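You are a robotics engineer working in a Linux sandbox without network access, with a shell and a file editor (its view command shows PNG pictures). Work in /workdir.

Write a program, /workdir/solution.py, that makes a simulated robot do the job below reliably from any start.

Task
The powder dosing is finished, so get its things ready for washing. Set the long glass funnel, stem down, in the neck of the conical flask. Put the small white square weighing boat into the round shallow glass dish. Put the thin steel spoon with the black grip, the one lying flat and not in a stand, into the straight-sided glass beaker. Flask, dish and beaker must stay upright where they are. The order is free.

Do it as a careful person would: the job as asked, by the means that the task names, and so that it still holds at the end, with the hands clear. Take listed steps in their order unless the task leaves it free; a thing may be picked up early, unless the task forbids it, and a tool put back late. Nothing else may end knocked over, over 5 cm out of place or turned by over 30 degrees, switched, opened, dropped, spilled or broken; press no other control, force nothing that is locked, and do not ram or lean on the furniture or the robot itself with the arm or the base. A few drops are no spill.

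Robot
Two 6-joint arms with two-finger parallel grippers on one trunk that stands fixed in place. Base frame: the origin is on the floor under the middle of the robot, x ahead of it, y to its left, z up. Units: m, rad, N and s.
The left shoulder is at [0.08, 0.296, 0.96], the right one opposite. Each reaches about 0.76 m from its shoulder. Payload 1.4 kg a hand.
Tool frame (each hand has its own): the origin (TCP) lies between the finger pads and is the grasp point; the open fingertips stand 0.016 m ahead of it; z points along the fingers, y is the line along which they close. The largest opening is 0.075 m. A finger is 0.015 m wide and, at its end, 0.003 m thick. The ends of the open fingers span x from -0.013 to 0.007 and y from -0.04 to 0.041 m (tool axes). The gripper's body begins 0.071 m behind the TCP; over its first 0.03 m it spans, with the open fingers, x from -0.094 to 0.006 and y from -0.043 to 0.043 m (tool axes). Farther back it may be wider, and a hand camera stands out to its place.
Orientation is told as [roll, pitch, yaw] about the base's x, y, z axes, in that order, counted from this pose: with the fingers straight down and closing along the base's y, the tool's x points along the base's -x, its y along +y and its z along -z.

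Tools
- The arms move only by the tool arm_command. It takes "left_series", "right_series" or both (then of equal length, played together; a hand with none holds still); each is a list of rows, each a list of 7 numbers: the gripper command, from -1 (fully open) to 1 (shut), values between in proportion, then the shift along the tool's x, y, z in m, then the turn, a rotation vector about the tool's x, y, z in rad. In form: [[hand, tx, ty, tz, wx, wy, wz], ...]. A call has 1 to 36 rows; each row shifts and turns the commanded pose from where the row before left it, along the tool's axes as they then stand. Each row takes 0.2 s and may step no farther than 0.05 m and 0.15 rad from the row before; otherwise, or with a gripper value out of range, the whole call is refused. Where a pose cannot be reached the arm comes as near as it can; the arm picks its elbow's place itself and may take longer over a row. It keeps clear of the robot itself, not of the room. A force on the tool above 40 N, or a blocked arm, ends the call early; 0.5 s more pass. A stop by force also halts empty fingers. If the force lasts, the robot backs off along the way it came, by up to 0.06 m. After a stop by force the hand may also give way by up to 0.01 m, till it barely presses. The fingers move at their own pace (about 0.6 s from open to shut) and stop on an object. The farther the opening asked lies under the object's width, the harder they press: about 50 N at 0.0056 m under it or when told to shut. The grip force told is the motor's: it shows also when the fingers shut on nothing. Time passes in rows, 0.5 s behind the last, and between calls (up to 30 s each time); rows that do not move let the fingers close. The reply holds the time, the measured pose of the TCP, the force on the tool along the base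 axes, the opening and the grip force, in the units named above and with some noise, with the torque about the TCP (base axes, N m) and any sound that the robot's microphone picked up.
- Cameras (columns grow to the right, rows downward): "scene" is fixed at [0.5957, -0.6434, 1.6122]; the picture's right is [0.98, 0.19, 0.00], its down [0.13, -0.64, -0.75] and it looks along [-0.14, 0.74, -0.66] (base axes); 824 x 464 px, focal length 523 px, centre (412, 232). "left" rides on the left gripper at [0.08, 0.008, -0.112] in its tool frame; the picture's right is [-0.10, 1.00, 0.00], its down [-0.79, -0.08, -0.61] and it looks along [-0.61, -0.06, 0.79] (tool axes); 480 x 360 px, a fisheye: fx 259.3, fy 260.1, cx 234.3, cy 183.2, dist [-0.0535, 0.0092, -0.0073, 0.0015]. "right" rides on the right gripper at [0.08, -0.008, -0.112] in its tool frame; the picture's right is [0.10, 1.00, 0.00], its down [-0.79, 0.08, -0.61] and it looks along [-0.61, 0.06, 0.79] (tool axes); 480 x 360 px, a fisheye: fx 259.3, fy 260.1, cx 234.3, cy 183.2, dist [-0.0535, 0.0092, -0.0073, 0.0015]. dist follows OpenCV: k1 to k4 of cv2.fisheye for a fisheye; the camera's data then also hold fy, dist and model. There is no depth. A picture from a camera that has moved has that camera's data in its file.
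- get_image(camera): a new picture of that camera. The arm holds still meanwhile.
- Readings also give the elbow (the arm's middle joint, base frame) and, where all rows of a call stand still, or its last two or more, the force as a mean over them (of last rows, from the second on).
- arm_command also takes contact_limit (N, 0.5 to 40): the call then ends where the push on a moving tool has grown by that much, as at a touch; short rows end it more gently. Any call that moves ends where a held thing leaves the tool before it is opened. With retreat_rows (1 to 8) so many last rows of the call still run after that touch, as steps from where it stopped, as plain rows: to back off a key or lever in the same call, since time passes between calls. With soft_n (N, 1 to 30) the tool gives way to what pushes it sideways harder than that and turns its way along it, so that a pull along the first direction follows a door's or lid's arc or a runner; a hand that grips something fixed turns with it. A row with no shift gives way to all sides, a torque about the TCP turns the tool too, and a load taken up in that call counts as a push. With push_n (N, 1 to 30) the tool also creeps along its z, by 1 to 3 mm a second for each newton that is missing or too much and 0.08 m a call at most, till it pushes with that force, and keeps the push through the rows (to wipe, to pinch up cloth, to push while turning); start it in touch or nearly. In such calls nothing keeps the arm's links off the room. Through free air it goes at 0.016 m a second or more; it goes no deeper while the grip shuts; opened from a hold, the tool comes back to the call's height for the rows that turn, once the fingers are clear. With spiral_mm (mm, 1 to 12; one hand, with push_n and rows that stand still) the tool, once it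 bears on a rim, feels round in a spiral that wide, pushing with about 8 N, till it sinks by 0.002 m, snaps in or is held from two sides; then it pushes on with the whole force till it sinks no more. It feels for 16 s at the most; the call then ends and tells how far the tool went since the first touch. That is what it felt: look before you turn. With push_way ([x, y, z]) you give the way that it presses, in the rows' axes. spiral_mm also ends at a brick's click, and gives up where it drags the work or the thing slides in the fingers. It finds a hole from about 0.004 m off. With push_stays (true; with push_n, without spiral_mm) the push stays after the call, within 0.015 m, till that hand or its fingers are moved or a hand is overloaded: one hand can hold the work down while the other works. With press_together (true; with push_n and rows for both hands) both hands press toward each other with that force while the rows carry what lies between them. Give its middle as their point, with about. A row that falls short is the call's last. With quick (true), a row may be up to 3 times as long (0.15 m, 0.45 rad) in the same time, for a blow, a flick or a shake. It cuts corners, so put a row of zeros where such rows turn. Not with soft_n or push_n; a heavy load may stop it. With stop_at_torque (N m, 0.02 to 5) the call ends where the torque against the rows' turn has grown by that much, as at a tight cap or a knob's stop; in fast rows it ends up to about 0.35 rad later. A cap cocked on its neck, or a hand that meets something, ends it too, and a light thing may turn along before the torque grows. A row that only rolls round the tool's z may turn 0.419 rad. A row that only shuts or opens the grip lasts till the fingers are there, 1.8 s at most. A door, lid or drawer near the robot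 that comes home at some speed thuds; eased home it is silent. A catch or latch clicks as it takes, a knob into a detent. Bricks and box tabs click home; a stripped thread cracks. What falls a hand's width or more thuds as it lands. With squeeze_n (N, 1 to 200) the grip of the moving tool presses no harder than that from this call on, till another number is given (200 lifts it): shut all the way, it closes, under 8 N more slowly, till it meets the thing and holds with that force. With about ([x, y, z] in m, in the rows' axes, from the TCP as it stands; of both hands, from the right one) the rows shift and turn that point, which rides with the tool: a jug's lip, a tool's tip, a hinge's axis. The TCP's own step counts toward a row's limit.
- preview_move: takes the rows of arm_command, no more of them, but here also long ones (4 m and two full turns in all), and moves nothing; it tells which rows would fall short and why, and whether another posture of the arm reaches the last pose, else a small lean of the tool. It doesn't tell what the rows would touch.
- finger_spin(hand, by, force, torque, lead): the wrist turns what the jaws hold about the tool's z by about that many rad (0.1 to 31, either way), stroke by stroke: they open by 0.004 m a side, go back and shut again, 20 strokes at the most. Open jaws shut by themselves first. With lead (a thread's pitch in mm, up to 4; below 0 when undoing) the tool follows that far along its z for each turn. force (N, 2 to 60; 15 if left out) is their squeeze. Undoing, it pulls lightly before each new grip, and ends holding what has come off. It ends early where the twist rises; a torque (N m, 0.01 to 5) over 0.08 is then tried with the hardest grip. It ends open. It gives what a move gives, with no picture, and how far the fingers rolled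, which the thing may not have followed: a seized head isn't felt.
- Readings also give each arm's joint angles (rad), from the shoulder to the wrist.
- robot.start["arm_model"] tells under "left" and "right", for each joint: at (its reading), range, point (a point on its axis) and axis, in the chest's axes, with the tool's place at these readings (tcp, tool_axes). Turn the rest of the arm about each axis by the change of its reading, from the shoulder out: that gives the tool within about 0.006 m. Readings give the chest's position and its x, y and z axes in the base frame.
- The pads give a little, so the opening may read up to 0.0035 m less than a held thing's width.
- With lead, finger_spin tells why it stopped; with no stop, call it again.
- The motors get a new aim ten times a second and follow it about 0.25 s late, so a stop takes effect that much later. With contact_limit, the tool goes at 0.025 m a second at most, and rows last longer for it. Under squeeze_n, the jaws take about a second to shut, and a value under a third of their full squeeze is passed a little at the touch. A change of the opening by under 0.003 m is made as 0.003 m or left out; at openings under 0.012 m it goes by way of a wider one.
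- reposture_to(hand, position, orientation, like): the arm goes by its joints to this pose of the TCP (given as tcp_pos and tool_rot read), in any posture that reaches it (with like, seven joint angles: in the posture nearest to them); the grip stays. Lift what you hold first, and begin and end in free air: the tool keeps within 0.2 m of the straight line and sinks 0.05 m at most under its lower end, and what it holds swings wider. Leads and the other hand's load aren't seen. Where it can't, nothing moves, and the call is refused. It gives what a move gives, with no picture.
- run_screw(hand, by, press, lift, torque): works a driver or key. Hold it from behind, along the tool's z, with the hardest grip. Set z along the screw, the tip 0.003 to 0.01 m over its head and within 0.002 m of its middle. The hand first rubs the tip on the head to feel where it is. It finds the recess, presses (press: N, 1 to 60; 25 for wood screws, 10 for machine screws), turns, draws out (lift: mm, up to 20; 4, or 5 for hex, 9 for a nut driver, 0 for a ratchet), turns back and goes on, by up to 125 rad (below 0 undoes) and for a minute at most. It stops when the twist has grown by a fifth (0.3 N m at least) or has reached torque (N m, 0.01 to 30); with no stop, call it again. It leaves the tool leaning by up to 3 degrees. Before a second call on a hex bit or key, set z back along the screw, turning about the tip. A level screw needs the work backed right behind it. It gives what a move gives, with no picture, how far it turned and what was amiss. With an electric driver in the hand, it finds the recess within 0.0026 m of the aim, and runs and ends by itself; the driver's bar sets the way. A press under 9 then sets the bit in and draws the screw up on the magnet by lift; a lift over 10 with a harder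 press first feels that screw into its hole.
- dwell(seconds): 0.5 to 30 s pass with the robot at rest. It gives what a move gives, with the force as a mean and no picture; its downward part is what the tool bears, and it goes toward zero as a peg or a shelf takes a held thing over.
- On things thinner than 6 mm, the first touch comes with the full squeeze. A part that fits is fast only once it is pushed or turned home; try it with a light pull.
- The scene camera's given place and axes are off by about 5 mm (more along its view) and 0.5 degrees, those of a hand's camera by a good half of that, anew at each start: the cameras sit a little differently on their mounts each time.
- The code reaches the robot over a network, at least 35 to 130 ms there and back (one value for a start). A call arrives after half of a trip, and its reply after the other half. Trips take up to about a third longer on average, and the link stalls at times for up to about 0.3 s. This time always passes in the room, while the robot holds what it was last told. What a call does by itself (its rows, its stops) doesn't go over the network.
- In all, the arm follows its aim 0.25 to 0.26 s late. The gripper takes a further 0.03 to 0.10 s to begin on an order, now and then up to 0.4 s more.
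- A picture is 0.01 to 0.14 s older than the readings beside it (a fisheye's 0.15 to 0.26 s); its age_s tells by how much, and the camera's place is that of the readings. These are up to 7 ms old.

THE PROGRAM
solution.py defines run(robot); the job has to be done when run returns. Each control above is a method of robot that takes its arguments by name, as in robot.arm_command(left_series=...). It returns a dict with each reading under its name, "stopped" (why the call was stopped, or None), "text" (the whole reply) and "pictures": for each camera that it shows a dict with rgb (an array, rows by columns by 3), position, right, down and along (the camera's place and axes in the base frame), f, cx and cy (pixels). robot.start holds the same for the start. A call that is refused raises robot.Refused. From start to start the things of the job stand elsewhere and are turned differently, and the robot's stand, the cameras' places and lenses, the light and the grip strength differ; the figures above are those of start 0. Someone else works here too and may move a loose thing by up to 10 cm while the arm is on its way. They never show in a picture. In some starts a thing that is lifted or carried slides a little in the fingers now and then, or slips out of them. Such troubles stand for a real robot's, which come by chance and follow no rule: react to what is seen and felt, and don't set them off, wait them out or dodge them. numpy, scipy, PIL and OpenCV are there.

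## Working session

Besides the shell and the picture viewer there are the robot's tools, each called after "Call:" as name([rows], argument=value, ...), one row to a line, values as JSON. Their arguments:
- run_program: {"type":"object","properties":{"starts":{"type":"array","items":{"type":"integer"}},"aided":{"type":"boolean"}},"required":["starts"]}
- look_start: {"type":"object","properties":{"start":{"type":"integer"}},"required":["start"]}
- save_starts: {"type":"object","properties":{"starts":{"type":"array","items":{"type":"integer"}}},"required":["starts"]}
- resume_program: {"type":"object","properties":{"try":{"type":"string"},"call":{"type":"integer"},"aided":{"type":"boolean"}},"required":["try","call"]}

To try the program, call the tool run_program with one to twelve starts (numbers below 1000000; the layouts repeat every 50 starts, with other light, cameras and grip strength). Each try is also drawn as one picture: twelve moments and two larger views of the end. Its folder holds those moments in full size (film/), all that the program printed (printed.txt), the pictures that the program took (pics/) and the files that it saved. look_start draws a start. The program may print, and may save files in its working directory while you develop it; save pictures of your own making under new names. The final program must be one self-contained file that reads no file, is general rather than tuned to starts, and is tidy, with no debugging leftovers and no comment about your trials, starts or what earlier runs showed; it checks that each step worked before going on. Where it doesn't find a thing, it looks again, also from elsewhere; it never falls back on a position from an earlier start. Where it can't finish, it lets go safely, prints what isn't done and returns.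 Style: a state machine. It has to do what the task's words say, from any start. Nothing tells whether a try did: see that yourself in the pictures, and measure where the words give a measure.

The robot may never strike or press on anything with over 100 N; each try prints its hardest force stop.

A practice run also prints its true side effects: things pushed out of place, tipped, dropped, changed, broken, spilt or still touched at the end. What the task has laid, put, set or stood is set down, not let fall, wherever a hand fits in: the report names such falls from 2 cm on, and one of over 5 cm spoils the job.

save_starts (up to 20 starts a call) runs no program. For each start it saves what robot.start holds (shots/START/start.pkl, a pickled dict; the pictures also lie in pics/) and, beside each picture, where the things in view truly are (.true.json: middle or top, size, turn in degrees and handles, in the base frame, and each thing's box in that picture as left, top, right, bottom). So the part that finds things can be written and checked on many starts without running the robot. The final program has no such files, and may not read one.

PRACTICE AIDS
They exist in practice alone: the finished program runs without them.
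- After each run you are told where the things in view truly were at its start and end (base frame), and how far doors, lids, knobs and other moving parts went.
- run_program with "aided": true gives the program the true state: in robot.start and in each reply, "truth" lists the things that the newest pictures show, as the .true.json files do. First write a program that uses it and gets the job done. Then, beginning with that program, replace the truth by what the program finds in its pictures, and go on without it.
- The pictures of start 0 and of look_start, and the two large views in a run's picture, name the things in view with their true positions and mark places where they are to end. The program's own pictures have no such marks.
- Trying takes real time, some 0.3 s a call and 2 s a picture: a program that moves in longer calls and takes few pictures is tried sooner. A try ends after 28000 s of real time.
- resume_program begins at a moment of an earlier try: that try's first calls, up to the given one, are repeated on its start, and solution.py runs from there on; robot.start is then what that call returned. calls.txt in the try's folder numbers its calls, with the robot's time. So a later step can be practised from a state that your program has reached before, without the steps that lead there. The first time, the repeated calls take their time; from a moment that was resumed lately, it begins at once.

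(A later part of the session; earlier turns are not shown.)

Call:
run_program(starts=[499,459,467,476,484], aided=false)

```text
start 499: the program ran to its end; ended at 249 s after 140 calls; force stops 0; side effects: none; picture: runs/053_start499/film.png
truly, at the start (base frame, m): glass funnel middle [0.495, 0.05, 0.934], turned 180.0 degrees; conical flask middle [0.623, -0.121, 0.982], turned 178.0 degrees; white weighing boat middle [0.496, 0.191, 0.915], turned 89.0 degrees; petri dish middle [0.656, 0.153, 0.917], turned 91.0 degrees; powder spoon middle [0.46, -0.15, 0.924], turned -179.0 degrees; lab beaker middle [0.535, -0.241, 0.957], turned -124.0 degrees; balance power key middle [0.677, 0.295, 0.959], slid to -0.0 (shut 0.0, open 0.002); balance front door middle [0.642, 0.47, 1.099], slid to 0.0 (shut 0.0, open 0.16); balance tare key middle [0.717, 0.295, 0.959], slid to -0.0 (shut 0.0, open 0.002)
truly, at the end (base frame, m): glass funnel middle [0.622, -0.123, 1.032], turned 143.0 degrees; conical flask middle [0.623, -0.121, 0.982], turned 178.0 degrees; white weighing boat middle [0.657, 0.153, 0.919], turned 76.0 degrees; petri dish middle [0.656, 0.153, 0.917], turned 91.0 degrees; powder spoon middle [0.532, -0.241, 0.972], turned -174.0 degrees; lab beaker middle [0.535, -0.241, 0.957], turned -124.0 degrees; balance front door middle [0.642, 0.47, 1.099], slid to 0.0 (shut 0.0, open 0.16); acrylic cabinet door middle [0.708, -0.332, 1.163], turned to 0.0 degrees (shut 0.0, open 100.0); balance tare key middle [0.717, 0.295, 0.959], slid to -0.0 (shut 0.0, open 0.002)
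truly, parts that move: balance power key slides from 0 (shut) to 2 (open) mm: -0 at the start, -0 to -0 on the way, -0 at the end; balance front door slides from 0 (shut) to 160 (open) mm: 0 at the start, 0 to 0 on the way, 0 at the end; balance tare key slides from 0 (shut) to 2 (open) mm: -0 at the start, -0 to -0 on the way, -0 at the end; acrylic cabinet door turns from 0 (shut) to 100 (open) degrees: 0 at the start, 0 to 0 on the way, 0 at the end; weighing pan slides from 0 (shut) to 3 (open) mm: 0 at the start, 0 to 0 on the way, 0 at the end; balance calibrate key slides from 0 (shut) to 2 (open) mm: -0 at the start, -0 to -0 on the way, -0 at the end; balance print key slides from 0 (shut) to 2 (open) mm: -0 at the start, -0 to -0 on the way, -0 at the end; lower acrylic tray slides from 0 (shut) to 170 (open) mm: 0 at the start, 0 to 0 on the way, 0 at the end
Could not bring the hand over the thing: the spoon is not there
The boat is in the dish.
The spoon is in the beaker.
The funnel is in the flask.

start 459: the program ran to its end; ended at 353 s after 192 calls; force stops 0; side effects: none; picture: runs/053_start459/film.png
truly, at the start (base frame, m): glass funnel middle [0.495, -0.05, 0.934], turned 180.0 degrees; conical flask middle [0.519, -0.162, 0.982], turned -112.0 degrees; white weighing boat middle [0.531, 0.244, 0.915], turned 82.0 degrees; petri dish middle [0.456, 0.059, 0.917], turned -176.0 degrees; powder spoon middle [0.46, -0.25, 0.924], turned -179.0 degrees; lab beaker middle [0.497, -0.342, 0.957], turned 35.0 degrees; balance front door middle [0.642, 0.37, 1.099], slid to 0.0 (shut 0.0, open 0.16); balance power key middle [0.677, 0.195, 0.959], slid to -0.0 (shut 0.0, open 0.002); analytical balance cord middle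 [0.578, 0.602, 0.919]; balance tare key middle [0.717, 0.195, 0.959], slid to -0.0 (shut 0.0, open 0.002); analytical balance middle [0.737, 0.342, 1.072], turned -90.0 degrees; glass vial middle [0.737, 0.378, 1.034], turned -90.0 degrees; weighing pan middle [0.737, 0.379, 0.998], slid to 0.0 (shut 0.0, open 0.003)
truly, at the end (base frame, m): glass funnel middle [0.519, -0.162, 1.029], turned 154.0 degrees; conical flask middle [0.52, -0.162, 0.982], turned -113.0 degrees; white weighing boat middle [0.457, 0.056, 0.919], turned 59.0 degrees; petri dish middle [0.456, 0.059, 0.917], turned -177.0 degrees; powder spoon middle [0.496, -0.339, 0.972], turned 175.0 degrees; lab beaker middle [0.497, -0.342, 0.957], turned 35.0 degrees; balance front door middle [0.642, 0.37, 1.099], slid to 0.0 (shut 0.0, open 0.16); balance power key middle [0.677, 0.195, 0.959], slid to -0.0 (shut 0.0, open 0.002); acrylic cabinet door middle [0.708, -0.432, 1.163], turned to 0.0 degrees (shut 0.0, open 100.0)
truly, parts that move: balance front door slides from 0 (shut) to 160 (open) mm: 0 at the start, 0 to 0 on the way, 0 at the end; balance power key slides from 0 (shut) to 2 (open) mm: -0 at the start, -0 to -0 on the way, -0 at the end; balance tare key slides from 0 (shut) to 2 (open) mm: -0 at the start, -0 to -0 on the way, -0 at the end; weighing pan slides from 0 (shut) to 3 (open) mm: 0 at the start, 0 to 0 on the way, 0 at the end; acrylic cabinet door turns from 0 (shut) to 100 (open) degrees: 0 at the start, 0 to 0 on the way, 0 at the end; balance calibrate key slides from 0 (shut) to 2 (open) mm: -0 at the start, -0 to -0 on the way, -0 at the end; balance print key slides from 0 (shut) to 2 (open) mm: -0 at the start, -0 to -0 on the way, -0 at the end; balance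 far door slides from 0 (shut) to 160 (open) mm: 0 at the start, 0 to 0 on the way, 0 at the end
Could not take hold of the thing: the boat is not between the fingers
The boat is in the dish.
The spoon is in the beaker.
The funnel is in the flask.

start 467: the program ran to its end; ended at 220 s after 122 calls; force stops 0; side effects: none; picture: runs/053_start467/film.png
truly, at the start (base frame, m): glass funnel middle [0.545, 0.0, 0.934], turned 180.0 degrees; conical flask middle [0.605, -0.117, 0.982], turned 107.0 degrees; white weighing boat middle [0.603, 0.264, 0.915], turned 63.0 degrees; petri dish middle [0.469, 0.116, 0.917], turned -176.0 degrees; powder spoon middle [0.51, -0.2, 0.924], turned -179.0 degrees; lab beaker middle [0.549, -0.329, 0.957], turned 34.0 degrees; balance power key middle [0.727, 0.245, 0.959], slid to -0.0 (shut 0.0, open 0.002)
truly, at the end (base frame, m): glass funnel middle [0.605, -0.117, 1.029], turned 171.0 degrees; conical flask middle [0.605, -0.117, 0.982], turned 108.0 degrees; white weighing boat middle [0.468, 0.116, 0.919], turned 65.0 degrees; petri dish middle [0.469, 0.116, 0.917], turned -176.0 degrees; powder spoon middle [0.548, -0.326, 0.972], turned -176.0 degrees; lab beaker middle [0.549, -0.329, 0.957], turned 34.0 degrees; balance front door middle [0.692, 0.42, 1.099], slid to 0.0 (shut 0.0, open 0.16)
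truly, parts that move: balance power key slides from 0 (shut) to 2 (open) mm: -0 at the start, -0 to -0 on the way, -0 at the end; balance front door slides from 0 (shut) to 160 (open) mm: 0 at the start, 0 to 0 on the way, 0 at the end; balance tare key slides from 0 (shut) to 2 (open) mm: -0 at the start, -0 to -0 on the way, -0 at the end; balance calibrate key slides from 0 (shut) to 2 (open) mm: -0 at the start, -0 to -0 on the way, -0 at the end; weighing pan slides from 0 (shut) to 3 (open) mm: 0 at the start, 0 to 0 on the way, 0 at the end; balance far door slides from 0 (shut) to 160 (open) mm: 0 at the start, 0 to 0 on the way, 0 at the end; acrylic cabinet door turns from 0 (shut) to 100 (open) degrees: 0 at the start, 0 to 0 on the way, 0 at the end; lower acrylic tray slides from 0 (shut) to 170 (open) mm: 0 at the start, 0 to 0 on the way, 0 at the end
The boat is in the dish.
The spoon is in the beaker.
The funnel is in the flask.

start 476: the program ran to its end; ended at 207 s after 122 calls; force stops 0; side effects: none; picture: runs/053_start476/film.png
truly, at the start (base frame, m): glass funnel middle [0.545, 0.1, 0.934], turned 180.0 degrees; conical flask middle [0.653, -0.06, 0.982], turned 15.0 degrees; white weighing boat middle [0.525, 0.296, 0.915], turned 19.0 degrees; petri dish middle [0.634, 0.225, 0.917], turned -158.0 degrees; powder spoon middle [0.51, -0.1, 0.924], turned -179.0 degrees; lab beaker middle [0.552, -0.243, 0.957], turned 90.0 degrees; balance power key middle [0.727, 0.345, 0.959], slid to -0.0 (shut 0.0, open 0.002)
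truly, at the end (base frame, m): glass funnel middle [0.653, -0.06, 1.029], turned 166.0 degrees; conical flask middle [0.653, -0.06, 0.982], turned 15.0 degrees; white weighing boat middle [0.635, 0.224, 0.919], turned -5.0 degrees; petri dish middle [0.634, 0.225, 0.917], turned -159.0 degrees; powder spoon middle [0.55, -0.242, 0.972], turned -163.0 degrees; lab beaker middle [0.552, -0.243, 0.957], turned 90.0 degrees; balance front door middle [0.692, 0.52, 1.099], slid to 0.0 (shut 0.0, open 0.16)
truly, parts that move: balance power key slides from 0 (shut) to 2 (open) mm: -0 at the start, -0 to -0 on the way, -0 at the end; balance tare key slides from 0 (shut) to 2 (open) mm: -0 at the start, -0 to -0 on the way, -0 at the end; balance front door slides from 0 (shut) to 160 (open) mm: 0 at the start, 0 to 0 on the way, 0 at the end; balance calibrate key slides from 0 (shut) to 2 (open) mm: -0 at the start, -0 to -0 on the way, -0 at the end; balance print key slides from 0 (shut) to 2 (open) mm: -0 at the start, -0 to -0 on the way, -0 at the end; weighing pan slides from 0 (shut) to 3 (open) mm: 0 at the start, 0 to 0 on the way, 0 at the end; balance far door slides from 0 (shut) to 160 (open) mm: 0 at the start, 0 to 0 on the way, 0 at the end; acrylic cabinet door turns from 0 (shut) to 100 (open) degrees: 0 at the start, 0 to 0 on the way, 0 at the end
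The boat is in the dish.
The spoon is in the beaker.
The funnel is in the flask.

start 484: the program ran to its end; ended at 204 s after 124 calls; force stops 0; side effects: none; picture: runs/053_start484/film.png
truly, at the start (base frame, m): glass funnel middle [0.495, -0.05, 0.934], turned 180.0 degrees; conical flask middle [0.596, -0.261, 0.982], turned 93.0 degrees; white weighing boat middle [0.412, 0.257, 0.915], turned 2.0 degrees; petri dish middle [0.442, 0.101, 0.917], turned -85.0 degrees; powder spoon middle [0.46, -0.25, 0.924], turned -179.0 degrees; lab beaker middle [0.624, -0.375, 0.957], turned -19.0 degrees; balance front door middle [0.642, 0.37, 1.099], slid to 0.0 (shut 0.0, open 0.16); balance power key middle [0.677, 0.195, 0.959], slid to -0.0 (shut 0.0, open 0.002); analytical balance cord middle [0.578, 0.602, 0.919]; analytical balance middle [0.737, 0.342, 1.072], turned -90.0 degrees; glass vial middle [0.737, 0.378, 1.034], turned -90.0 degrees; weighing pan middle [0.737, 0.379, 0.998], slid to 0.0 (shut 0.0, open 0.003)
truly, at the end (base frame, m): glass funnel middle [0.587, -0.259, 1.032], turned 154.0 degrees; conical flask middle [0.596, -0.261, 0.982], turned 93.0 degrees; white weighing boat middle [0.441, 0.102, 0.919], turned -29.0 degrees; petri dish middle [0.442, 0.101, 0.917], turned -85.0 degrees; powder spoon middle [0.623, -0.371, 0.974], turned 171.0 degrees; lab beaker middle [0.618, -0.371, 0.957], turned -22.0 degrees; balance front door middle [0.642, 0.37, 1.099], slid to 0.0 (shut 0.0, open 0.16); acrylic cabinet door middle [0.708, -0.432, 1.163], turned to 0.0 degrees (shut 0.0, open 100.0)
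truly, parts that move: balance front door slides from 0 (shut) to 160 (open) mm: 0 at the start, 0 to 0 on the way, 0 at the end; balance power key slides from 0 (shut) to 2 (open) mm: -0 at the start, -0 to -0 on the way, -0 at the end; weighing pan slides from 0 (shut) to 3 (open) mm: 0 at the start, 0 to 0 on the way, 0 at the end; acrylic cabinet door turns from 0 (shut) to 100 (open) degrees: 0 at the start, 0 to 0 on the way, 0 at the end; balance tare key slides from 0 (shut) to 2 (open) mm: -0 at the start, -0 to -0 on the way, -0 at the end; lower acrylic tray slides from 0 (shut) to 170 (open) mm: 0 at the start, 0 to 0 on the way, 0 at the end; middle acrylic tray slides from 0 (shut) to 170 (open) mm: 0 at the start, 0 to 0 on the way, 0 at the end; balance calibrate key slides from 0 (shut) to 2 (open) mm: -0 at the start, -0 to -0 on the way, -0 at the end
The boat is in the dish.
The spoon is in the beaker.
The funnel is in the flask.
```

Call:
run_program(starts=[452,463,471,488,495], aided=false)

```text
start 452: the program ran to its end; ended at 236 s after 136 calls; force stops 0; side effects: none; picture: runs/054_start452/film.png
truly, at the start (base frame, m): glass funnel middle [0.495, 0.05, 0.934], turned 180.0 degrees; conical flask middle [0.692, 0.004, 0.982], turned 153.0 degrees; white weighing boat middle [0.46, 0.15, 0.915], turned 159.0 degrees; petri dish middle [0.538, 0.296, 0.917], turned -113.0 degrees; powder spoon middle [0.46, -0.15, 0.924], turned -179.0 degrees; lab beaker middle [0.587, -0.273, 0.957], turned 167.0 degrees; balance power key middle [0.677, 0.295, 0.959], slid to -0.0 (shut 0.0, open 0.002); balance front door middle [0.642, 0.47, 1.099], slid to 0.0 (shut 0.0, open 0.16); balance tare key middle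 [0.717, 0.295, 0.959], slid to -0.0 (shut 0.0, open 0.002)
truly, at the end (base frame, m): glass funnel middle [0.692, 0.004, 1.029], turned 160.0 degrees; conical flask middle [0.692, 0.004, 0.982], turned 153.0 degrees; white weighing boat middle [0.54, 0.296, 0.919], turned 179.0 degrees; petri dish middle [0.538, 0.296, 0.917], turned -113.0 degrees; powder spoon middle [0.583, -0.274, 0.972], turned -134.0 degrees; lab beaker middle [0.587, -0.273, 0.957], turned 167.0 degrees; balance front door middle [0.642, 0.47, 1.099], slid to 0.0 (shut 0.0, open 0.16); acrylic cabinet door middle [0.708, -0.332, 1.163], turned to 0.0 degrees (shut 0.0, open 100.0); balance power key middle [0.677, 0.295, 0.959], slid to -0.0 (shut 0.0, open 0.002)
truly, parts that move: balance power key slides from 0 (shut) to 2 (open) mm: -0 at the start, -0 to -0 on the way, -0 at the end; balance front door slides from 0 (shut) to 160 (open) mm: 0 at the start, 0 to 0 on the way, 0 at the end; balance tare key slides from 0 (shut) to 2 (open) mm: -0 at the start, -0 to -0 on the way, -0 at the end; acrylic cabinet door turns from 0 (shut) to 100 (open) degrees: 0 at the start, 0 to 0 on the way, 0 at the end; balance calibrate key slides from 0 (shut) to 2 (open) mm: -0 at the start, -0 to -0 on the way, -0 at the end; balance print key slides from 0 (shut) to 2 (open) mm: -0 at the start, -0 to -0 on the way, -0 at the end; weighing pan slides from 0 (shut) to 3 (open) mm: 0 at the start, 0 to 0 on the way, 0 at the end; balance far door slides from 0 (shut) to 160 (open) mm: 0 at the start, 0 to 0 on the way, 0 at the end
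Could not take hold of the thing: the boat is not between the fingers
The boat is in the dish.
The spoon is in the beaker.
The funnel is in the flask.

start 463: the program ran to its end; ended at 219 s after 124 calls; force stops 0; side effects: none; picture: runs/054_start463/film.png
truly, at the start (base frame, m): glass funnel middle [0.545, 0.0, 0.934], turned 180.0 degrees; conical flask middle [0.682, -0.214, 0.982], turned -166.0 degrees; white weighing boat middle [0.437, 0.317, 0.915], turned -138.0 degrees; petri dish middle [0.699, 0.136, 0.917], turned -88.0 degrees; powder spoon middle [0.51, -0.2, 0.924], turned -179.0 degrees; lab beaker middle [0.591, -0.336, 0.957], turned 161.0 degrees; balance power key middle [0.727, 0.245, 0.959], slid to -0.0 (shut 0.0, open 0.002)
truly, at the end (base frame, m): glass funnel middle [0.682, -0.212, 1.029], turned 127.0 degrees; conical flask middle [0.682, -0.214, 0.982], turned -166.0 degrees; white weighing boat middle [0.697, 0.135, 0.919], turned 165.0 degrees; petri dish middle [0.699, 0.136, 0.917], turned -88.0 degrees; powder spoon middle [0.587, -0.334, 0.972], turned -176.0 degrees; lab beaker middle [0.591, -0.336, 0.957], turned 161.0 degrees; balance front door middle [0.692, 0.42, 1.099], slid to 0.0 (shut 0.0, open 0.16)
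truly, parts that move: balance power key slides from 0 (shut) to 2 (open) mm: -0 at the start, -0 to -0 on the way, -0 at the end; balance front door slides from 0 (shut) to 160 (open) mm: 0 at the start, 0 to 0 on the way, 0 at the end; balance tare key slides from 0 (shut) to 2 (open) mm: -0 at the start, -0 to -0 on the way, -0 at the end; weighing pan slides from 0 (shut) to 3 (open) mm: 0 at the start, 0 to 0 on the way, 0 at the end; balance calibrate key slides from 0 (shut) to 2 (open) mm: -0 at the start, -0 to -0 on the way, -0 at the end; balance print key slides from 0 (shut) to 2 (open) mm: -0 at the start, -0 to -0 on the way, -0 at the end; acrylic cabinet door turns from 0 (shut) to 100 (open) degrees: 0 at the start, 0 to 0 on the way, 0 at the end; lower acrylic tray slides from 0 (shut) to 170 (open) mm: 0 at the start, 0 to 0 on the way, 0 at the end
The boat is in the dish.
The spoon is in the beaker.
The funnel is in the flask.

start 471: the program ran to its end; ended at 514 s after 276 calls; force stops 0; side effects: none; picture: runs/054_start471/film.png
truly, at the start (base frame, m): glass funnel middle [0.545, 0.0, 0.934], turned 180.0 degrees; conical flask middle [0.646, -0.113, 0.982], turned -15.0 degrees; white weighing boat middle [0.498, 0.102, 0.915], turned -134.0 degrees; petri dish middle [0.552, 0.262, 0.917], turned 115.0 degrees; powder spoon middle [0.51, -0.2, 0.924], turned -179.0 degrees; lab beaker middle [0.678, -0.284, 0.957], turned -155.0 degrees; balance power key middle [0.727, 0.245, 0.959], slid to -0.0 (shut 0.0, open 0.002)
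truly, at the end (base frame, m): glass funnel middle [0.65, -0.105, 1.032], turned 165.0 degrees; conical flask middle [0.646, -0.113, 0.982], turned -15.0 degrees; white weighing boat middle [0.549, 0.262, 0.919], turned -92.0 degrees; petri dish middle [0.552, 0.262, 0.917], turned 114.0 degrees; powder spoon middle [0.674, -0.284, 0.972], turned 145.0 degrees; lab beaker middle [0.678, -0.284, 0.957], turned -155.0 degrees; balance front door middle [0.692, 0.42, 1.099], slid to 0.0 (shut 0.0, open 0.16); balance power key middle [0.727, 0.245, 0.959], slid to -0.0 (shut 0.0, open 0.002)
truly, parts that move: balance power key slides from 0 (shut) to 2 (open) mm: -0 at the start, -0 to -0 on the way, -0 at the end; balance front door slides from 0 (shut) to 160 (open) mm: 0 at the start, 0 to 0 on the way, 0 at the end; balance tare key slides from 0 (shut) to 2 (open) mm: -0 at the start, -0 to -0 on the way, -0 at the end; balance calibrate key slides from 0 (shut) to 2 (open) mm: -0 at the start, -0 to -0 on the way, -0 at the end; balance print key slides from 0 (shut) to 2 (open) mm: -0 at the start, -0 to -0 on the way, -0 at the end; weighing pan slides from 0 (shut) to 3 (open) mm: 0 at the start, 0 to 0 on the way, 0 at the end; balance far door slides from 0 (shut) to 160 (open) mm: 0 at the start, 0 to 0 on the way, 0 at the end; acrylic cabinet door turns from 0 (shut) to 100 (open) degrees: 0 at the start, 0 to 0 on the way, 0 at the end
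Could not check the whole job: the boat is no longer in the dish
Could not pick the next thing, the hand and the grip: no way to take the boat as things show
Could not pick the next thing, the hand and the grip: no way to take the boat as things show
NOT DONE: the boat has not been seen in the dish.
The spoon is in the beaker.
The funnel is in the flask.

start 488: the program ran to its end; ended at 205 s after 117 calls; force stops 0; side effects: none; picture: runs/054_start488/film.png
truly, at the start (base frame, m): glass funnel middle [0.495, -0.05, 0.934], turned 180.0 degrees; conical flask middle [0.691, -0.142, 0.982], turned 175.0 degrees; white weighing boat middle [0.388, 0.27, 0.915], turned -61.0 degrees; petri dish middle [0.496, 0.078, 0.917], turned -99.0 degrees; powder spoon middle [0.46, -0.25, 0.924], turned -179.0 degrees; lab beaker middle [0.592, -0.359, 0.957], turned -32.0 degrees; balance front door middle [0.642, 0.37, 1.099], slid to 0.0 (shut 0.0, open 0.16); balance power key middle [0.677, 0.195, 0.959], slid to -0.0 (shut 0.0, open 0.002); analytical balance cord middle [0.578, 0.602, 0.919]; balance tare key middle [0.717, 0.195, 0.959], slid to -0.0 (shut 0.0, open 0.002); analytical balance middle [0.737, 0.342, 1.072], turned -90.0 degrees; glass vial middle [0.737, 0.378, 1.034], turned -90.0 degrees; weighing pan middle [0.737, 0.379, 0.998], slid to 0.0 (shut 0.0, open 0.003)
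truly, at the end (base frame, m): glass funnel middle [0.691, -0.144, 1.029], turned 145.0 degrees; conical flask middle [0.691, -0.144, 0.982], turned 176.0 degrees; white weighing boat middle [0.498, 0.077, 0.919], turned -117.0 degrees; petri dish middle [0.496, 0.078, 0.917], turned -99.0 degrees; powder spoon middle [0.592, -0.358, 0.972], turned 166.0 degrees; lab beaker middle [0.592, -0.359, 0.957], turned -32.0 degrees; balance front door middle [0.642, 0.37, 1.099], slid to 0.0 (shut 0.0, open 0.16); balance power key middle [0.677, 0.195, 0.959], slid to -0.0 (shut 0.0, open 0.002); acrylic cabinet door middle [0.708, -0.432, 1.163], turned to 0.0 degrees (shut 0.0, open 100.0)
truly, parts that move: balance front door slides from 0 (shut) to 160 (open) mm: 0 at the start, 0 to 0 on the way, 0 at the end; balance power key slides from 0 (shut) to 2 (open) mm: -0 at the start, -0 to -0 on the way, -0 at the end; balance tare key slides from 0 (shut) to 2 (open) mm: -0 at the start, -0 to -0 on the way, -0 at the end; weighing pan slides from 0 (shut) to 3 (open) mm: 0 at the start, 0 to 0 on the way, 0 at the end; acrylic cabinet door turns from 0 (shut) to 100 (open) degrees: 0 at the start, 0 to 0 on the way, 0 at the end; balance calibrate key slides from 0 (shut) to 2 (open) mm: -0 at the start, -0 to -0 on the way, -0 at the end; balance print key slides from 0 (shut) to 2 (open) mm: -0 at the start, -0 to -0 on the way, -0 at the end; lower acrylic tray slides from 0 (shut) to 170 (open) mm: 0 at the start, 0 to 0 on the way, 0 at the end
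The boat is in the dish.
The spoon is in the beaker.
The funnel is in the flask.

start 495: the program ran to its end; ended at 208 s after 121 calls; force stops 0; side effects: none; picture: runs/054_start495/film.png
truly, at the start (base frame, m): glass funnel middle [0.545, 0.0, 0.934], turned 180.0 degrees; conical flask middle [0.755, -0.054, 0.982], turned 172.0 degrees; white weighing boat middle [0.445, 0.218, 0.915], turned -60.0 degrees; petri dish middle [0.557, 0.119, 0.917], turned -15.0 degrees; powder spoon middle [0.51, -0.2, 0.924], turned -179.0 degrees; lab beaker middle [0.689, -0.257, 0.957], turned -101.0 degrees; balance power key middle [0.727, 0.245, 0.959], slid to -0.0 (shut 0.0, open 0.002)
truly, at the end (base frame, m): glass funnel middle [0.765, -0.051, 1.032], turned 141.0 degrees; conical flask middle [0.757, -0.05, 0.982], turned 174.0 degrees; white weighing boat middle [0.559, 0.118, 0.919], turned -110.0 degrees; petri dish middle [0.557, 0.119, 0.917], turned -15.0 degrees; powder spoon middle [0.686, -0.253, 0.972], turned -153.0 degrees; lab beaker middle [0.689, -0.257, 0.957], turned -101.0 degrees; balance front door middle [0.692, 0.42, 1.099], slid to 0.0 (shut 0.0, open 0.16)
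truly, parts that move: balance power key slides from 0 (shut) to 2 (open) mm: -0 at the start, -0 to -0 on the way, -0 at the end; balance front door slides from 0 (shut) to 160 (open) mm: 0 at the start, 0 to 0 on the way, 0 at the end; weighing pan slides from 0 (shut) to 3 (open) mm: 0 at the start, 0 to 0 on the way, 0 at the end; balance tare key slides from 0 (shut) to 2 (open) mm: -0 at the start, -0 to -0 on the way, -0 at the end; balance calibrate key slides from 0 (shut) to 2 (open) mm: -0 at the start, -0 to -0 on the way, -0 at the end; balance print key slides from 0 (shut) to 2 (open) mm: -0 at the start, -0 to -0 on the way, -0 at the end; acrylic cabinet door turns from 0 (shut) to 100 (open) degrees: 0 at the start, 0 to 0 on the way, 0 at the end; lower acrylic tray slides from 0 (shut) to 170 (open) mm: 0 at the start, 0 to 0 on the way, 0 at the end
The boat is in the dish.
The spoon is in the beaker.
The funnel is in the flask.
```

View /workdir/runs/053_start484/film.png

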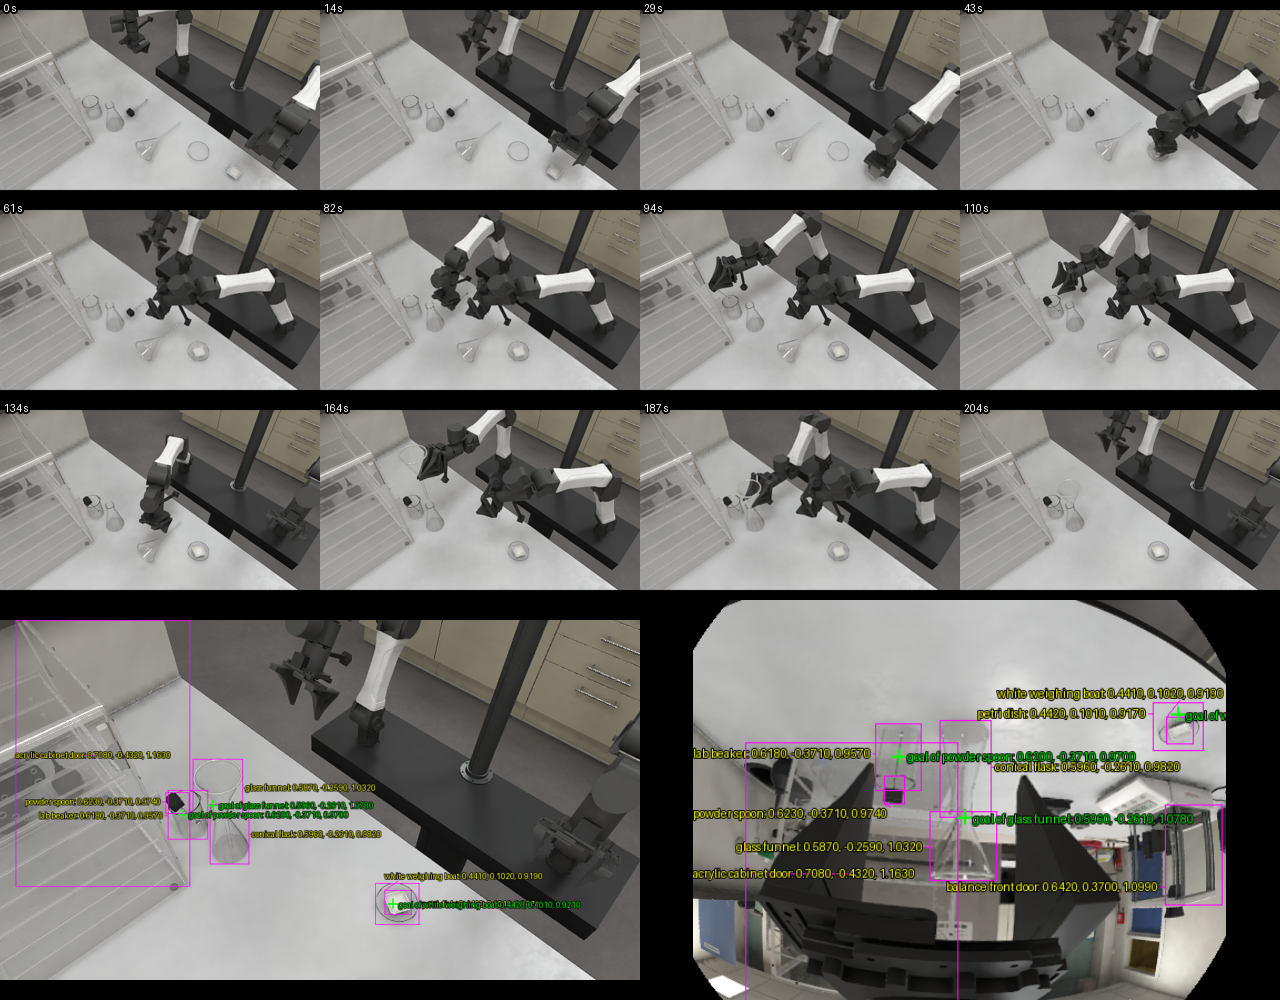

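View /workdir/runs/054_start471/film.png

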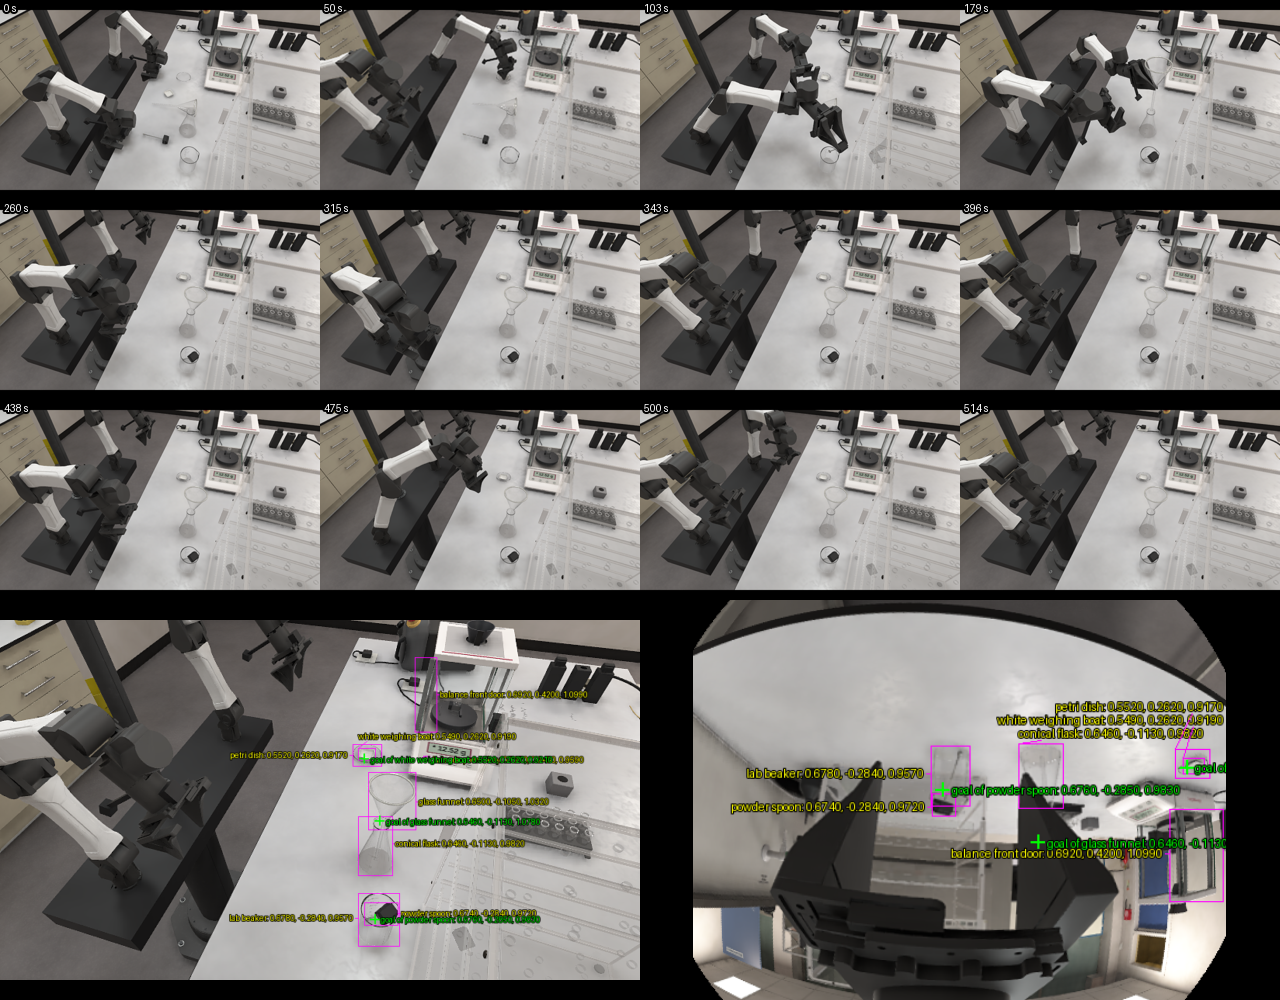

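```bash
cd /workdir; ls runs/054_start471/pics | wc -l; ls runs/054_start471/pics | tr '\n' ' ' | cut -c1-3000; echo; cut -c1-110 runs/054_start471/calls.txt | sed -n '1,50p;110,140p'; ls dev
```

```text
274
000_left.json 000_left.png 000_right.json 000_right.png 000_scene.json 000_scene.png 007_scene.json 007_scene.png 008_left.json 008_left.png 009_right.json 009_right.png 010_scene.json 010_scene.png 012_scene.json 012_scene.png 013_left.json 013_left.png 016_scene.json 016_scene.png 017_left.json 017_left.png 019_left.json 019_left.png 022_left.json 022_left.png 029_scene.json 029_scene.png 030_left.json 030_left.png 033_scene.json 033_scene.png 034_left.json 034_left.png 036_left.json 036_left.png 041_scene.json 041_scene.png 042_left.json 042_left.png 046_scene.json 046_scene.png 049_left.json 049_left.png 054_scene.json 054_scene.png 055_right.json 055_right.png 057_right.json 057_right.png 060_right.json 060_right.png 068_left.json 068_left.png 069_scene.json 069_scene.png 070_right.json 070_right.png 074_left.json 074_left.png 075_scene.json 075_scene.png 076_right.json 076_right.png 078_left.json 078_left.png 081_left.json 081_left.png 087_left.json 087_left.png 088_scene.json 088_scene.png 089_right.json 089_right.png 094_scene.json 094_scene.png 096_right.json 096_right.png 100_scene.json 100_scene.png 101_left.json 101_left.png 103_left.json 103_left.png 105_left.json 105_left.png 116_right.json 116_right.png 117_scene.json 117_scene.png 118_left.json 118_left.png 121_right.json 121_right.png 122_scene.json 122_scene.png 123_left.json 123_left.png 125_right.json 125_right.png 127_right.json 127_right.png 130_right.json 130_right.png 140_right.json 140_right.png 141_scene.json 141_scene.png 142_left.json 142_left.png 147_scene.json 147_scene.png 148_left.json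 148_left.png 149_right.json 149_right.png 150_scene.json 150_scene.png 151_left.json 151_left.png 152_right.json 152_right.png 154_scene.json 154_scene.png 155_left.json 155_left.png 158_scene.json 158_scene.png 159_left.json 159_left.png 167_scene.json 167_scene.png 168_left.json 168_left.png 169_right.json 169_right.png 171_left.json 171_left.png 172_scene.json 172_scene.png 175_right.json 175_right.png 176_scene.json 176_scene.png 180_left.json 180_left.png 181_scene.json 181_scene.png 184_right.json 184_right.png 185_scene.json 185_scene.png 188_left.json 188_left.png 189_scene.json 189_scene.png 192_right.json 192_right.png 193_scene.json 193_scene.png 196_left.json 196_left.png 197_scene.json 197_scene.png 200_right.json 200_right.png 201_scene.json 201_scene.png 204_left.json 204_left.png 205_scene.json 205_scene.png 208_right.json 208_right.png 209_scene.json 209_scene.png 211_scene.json 211_scene.png 212_left.json 212_left.png 213_right.json 213_right.png 215_left.json 215_left.png 216_scene.json 216_scene.png 219_right.json 219_right.png 220_scene.json 220_scene.png 224_left.json 224_left.png 225_scene.json 225_scene.png 228_right.json 228_right.png 229_scene.json 229_scene.png 232_left.json 232_left.png 233_scene.json 233_scene.png 236_right.json 236_right.png 237_scene.json 237_scene.png 240_left.json 240_left.png 241_scene.json 241_scene.png 244_right.json 244_right.png 

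1 5.0 s arm_command
2 8.0 s arm_command
3 10.5 s arm_command
4 13.5 s arm_command
5 13.5 s get_image
6 13.6 s get_image
7 13.6 s get_image
8 15.3 s get_image
9 19.7 s arm_command
10 19.8 s get_image
11 19.9 s get_image
12 22.0 s arm_command
13 23.8 s arm_command
14 23.8 s get_image
15 23.9 s get_image
16 26.7 s arm_command
17 26.8 s get_image
18 28.9 s arm_command
19 29.0 s get_image
20 31.0 s arm_command
21 34.7 s arm_command
22 36.9 s arm_command
23 40.7 s arm_command
24 40.7 s get_image
25 40.8 s get_image
26 43.9 s arm_command
27 45.2 s arm_command
28 45.3 s get_image
29 45.3 s get_image
30 48.5 s arm_command
31 48.5 s get_image
32 50.3 s arm_command
33 51.5 s arm_command
34 54.2 s arm_command
35 54.3 s get_image
36 54.3 s get_image
37 59.3 s arm_command
38 60.4 s arm_command
39 62.5 s get_image
40 68.7 s arm_command
41 68.7 s get_image
42 70.3 s arm_command
43 73.9 s arm_command
44 75.4 s arm_command
45 75.5 s get_image
46 75.5 s get_image
47 78.9 s arm_command
48 79.0 s get_image
49 81.1 s arm_command
50 81.1 s get_image
110 191.2 s arm_command
111 192.1 s arm_command
112 193.6 s arm_command
113 194.7 s arm_command
114 195.7 s arm_command
115 196.6 s arm_command
116 197.8 s arm_command
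117 200.7 s arm_command
118 200.8 s get_image
119 200.8 s get_image
120 200.9 s get_image
121 207.5 s arm_command
122 213.9 s arm_command
123 215.1 s arm_command
124 215.1 s get_image
125 215.2 s get_image
126 215.2 s get_image
127 218.0 s get_image
128 218.1 s get_image
129 218.1 s get_image
130 224.6 s arm_command
131 224.7 s get_image
132 224.8 s get_image
133 231.2 s arm_command
134 232.8 s arm_command
135 232.9 s get_image
136 232.9 s get_image
137 237.5 s arm_command
138 238.9 s arm_command
139 240.2 s arm_command
140 242.6 s arm_command
a.txt
a0.txt
a1.txt
armerr.pkl
b.txt
build.sh
c.txt
debug.py
droop.py
drop.py
e1.py
e2.py
e3.py
e4.py
e5.py
e6.py
e7.py
e_.py
ed.py
fallen.pkl
held.pkl
k0.py
kin.py
lg.sh
lib.py
log.txt
m0.png
m1.png
mem.py
mont.py
ov0.py
q.py
replay.py
resume.py
resume2.py
resume3.py
rim.py
scenecal.pkl
sh.py
sm.py
smoke.py
solution_dev_resume3_backup.py
strip.py
t1.py
t10.py
t11.py
t12.py
t13.py
t14.py
t15.py
t16.py
t2.py
t20.py
t21.py
t22.py
t23.py
t24.py
t24b.py
t25.py
t26.py
t27.py
t28.py
t29.py
t3.py
t30.py
t31.py
t32.py
t33.py
t34.py
t35.py
t4.py
t40.py
t41.py
t42.py
t43.py
t44.py
t45.py
t46.py
t47.py
t48.py
t49.py
t5.py
t50.py
t51.py
t52.py
t53.py
t54.py
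t55.py
t56.py
t57.py
t58.py
t59.py
t6.py
t60.py
t61.py
t62.py
t7.py
t8.py
t9.py
truth.py
unused.py
z.png
z0.png
z2.png
z8.png
```

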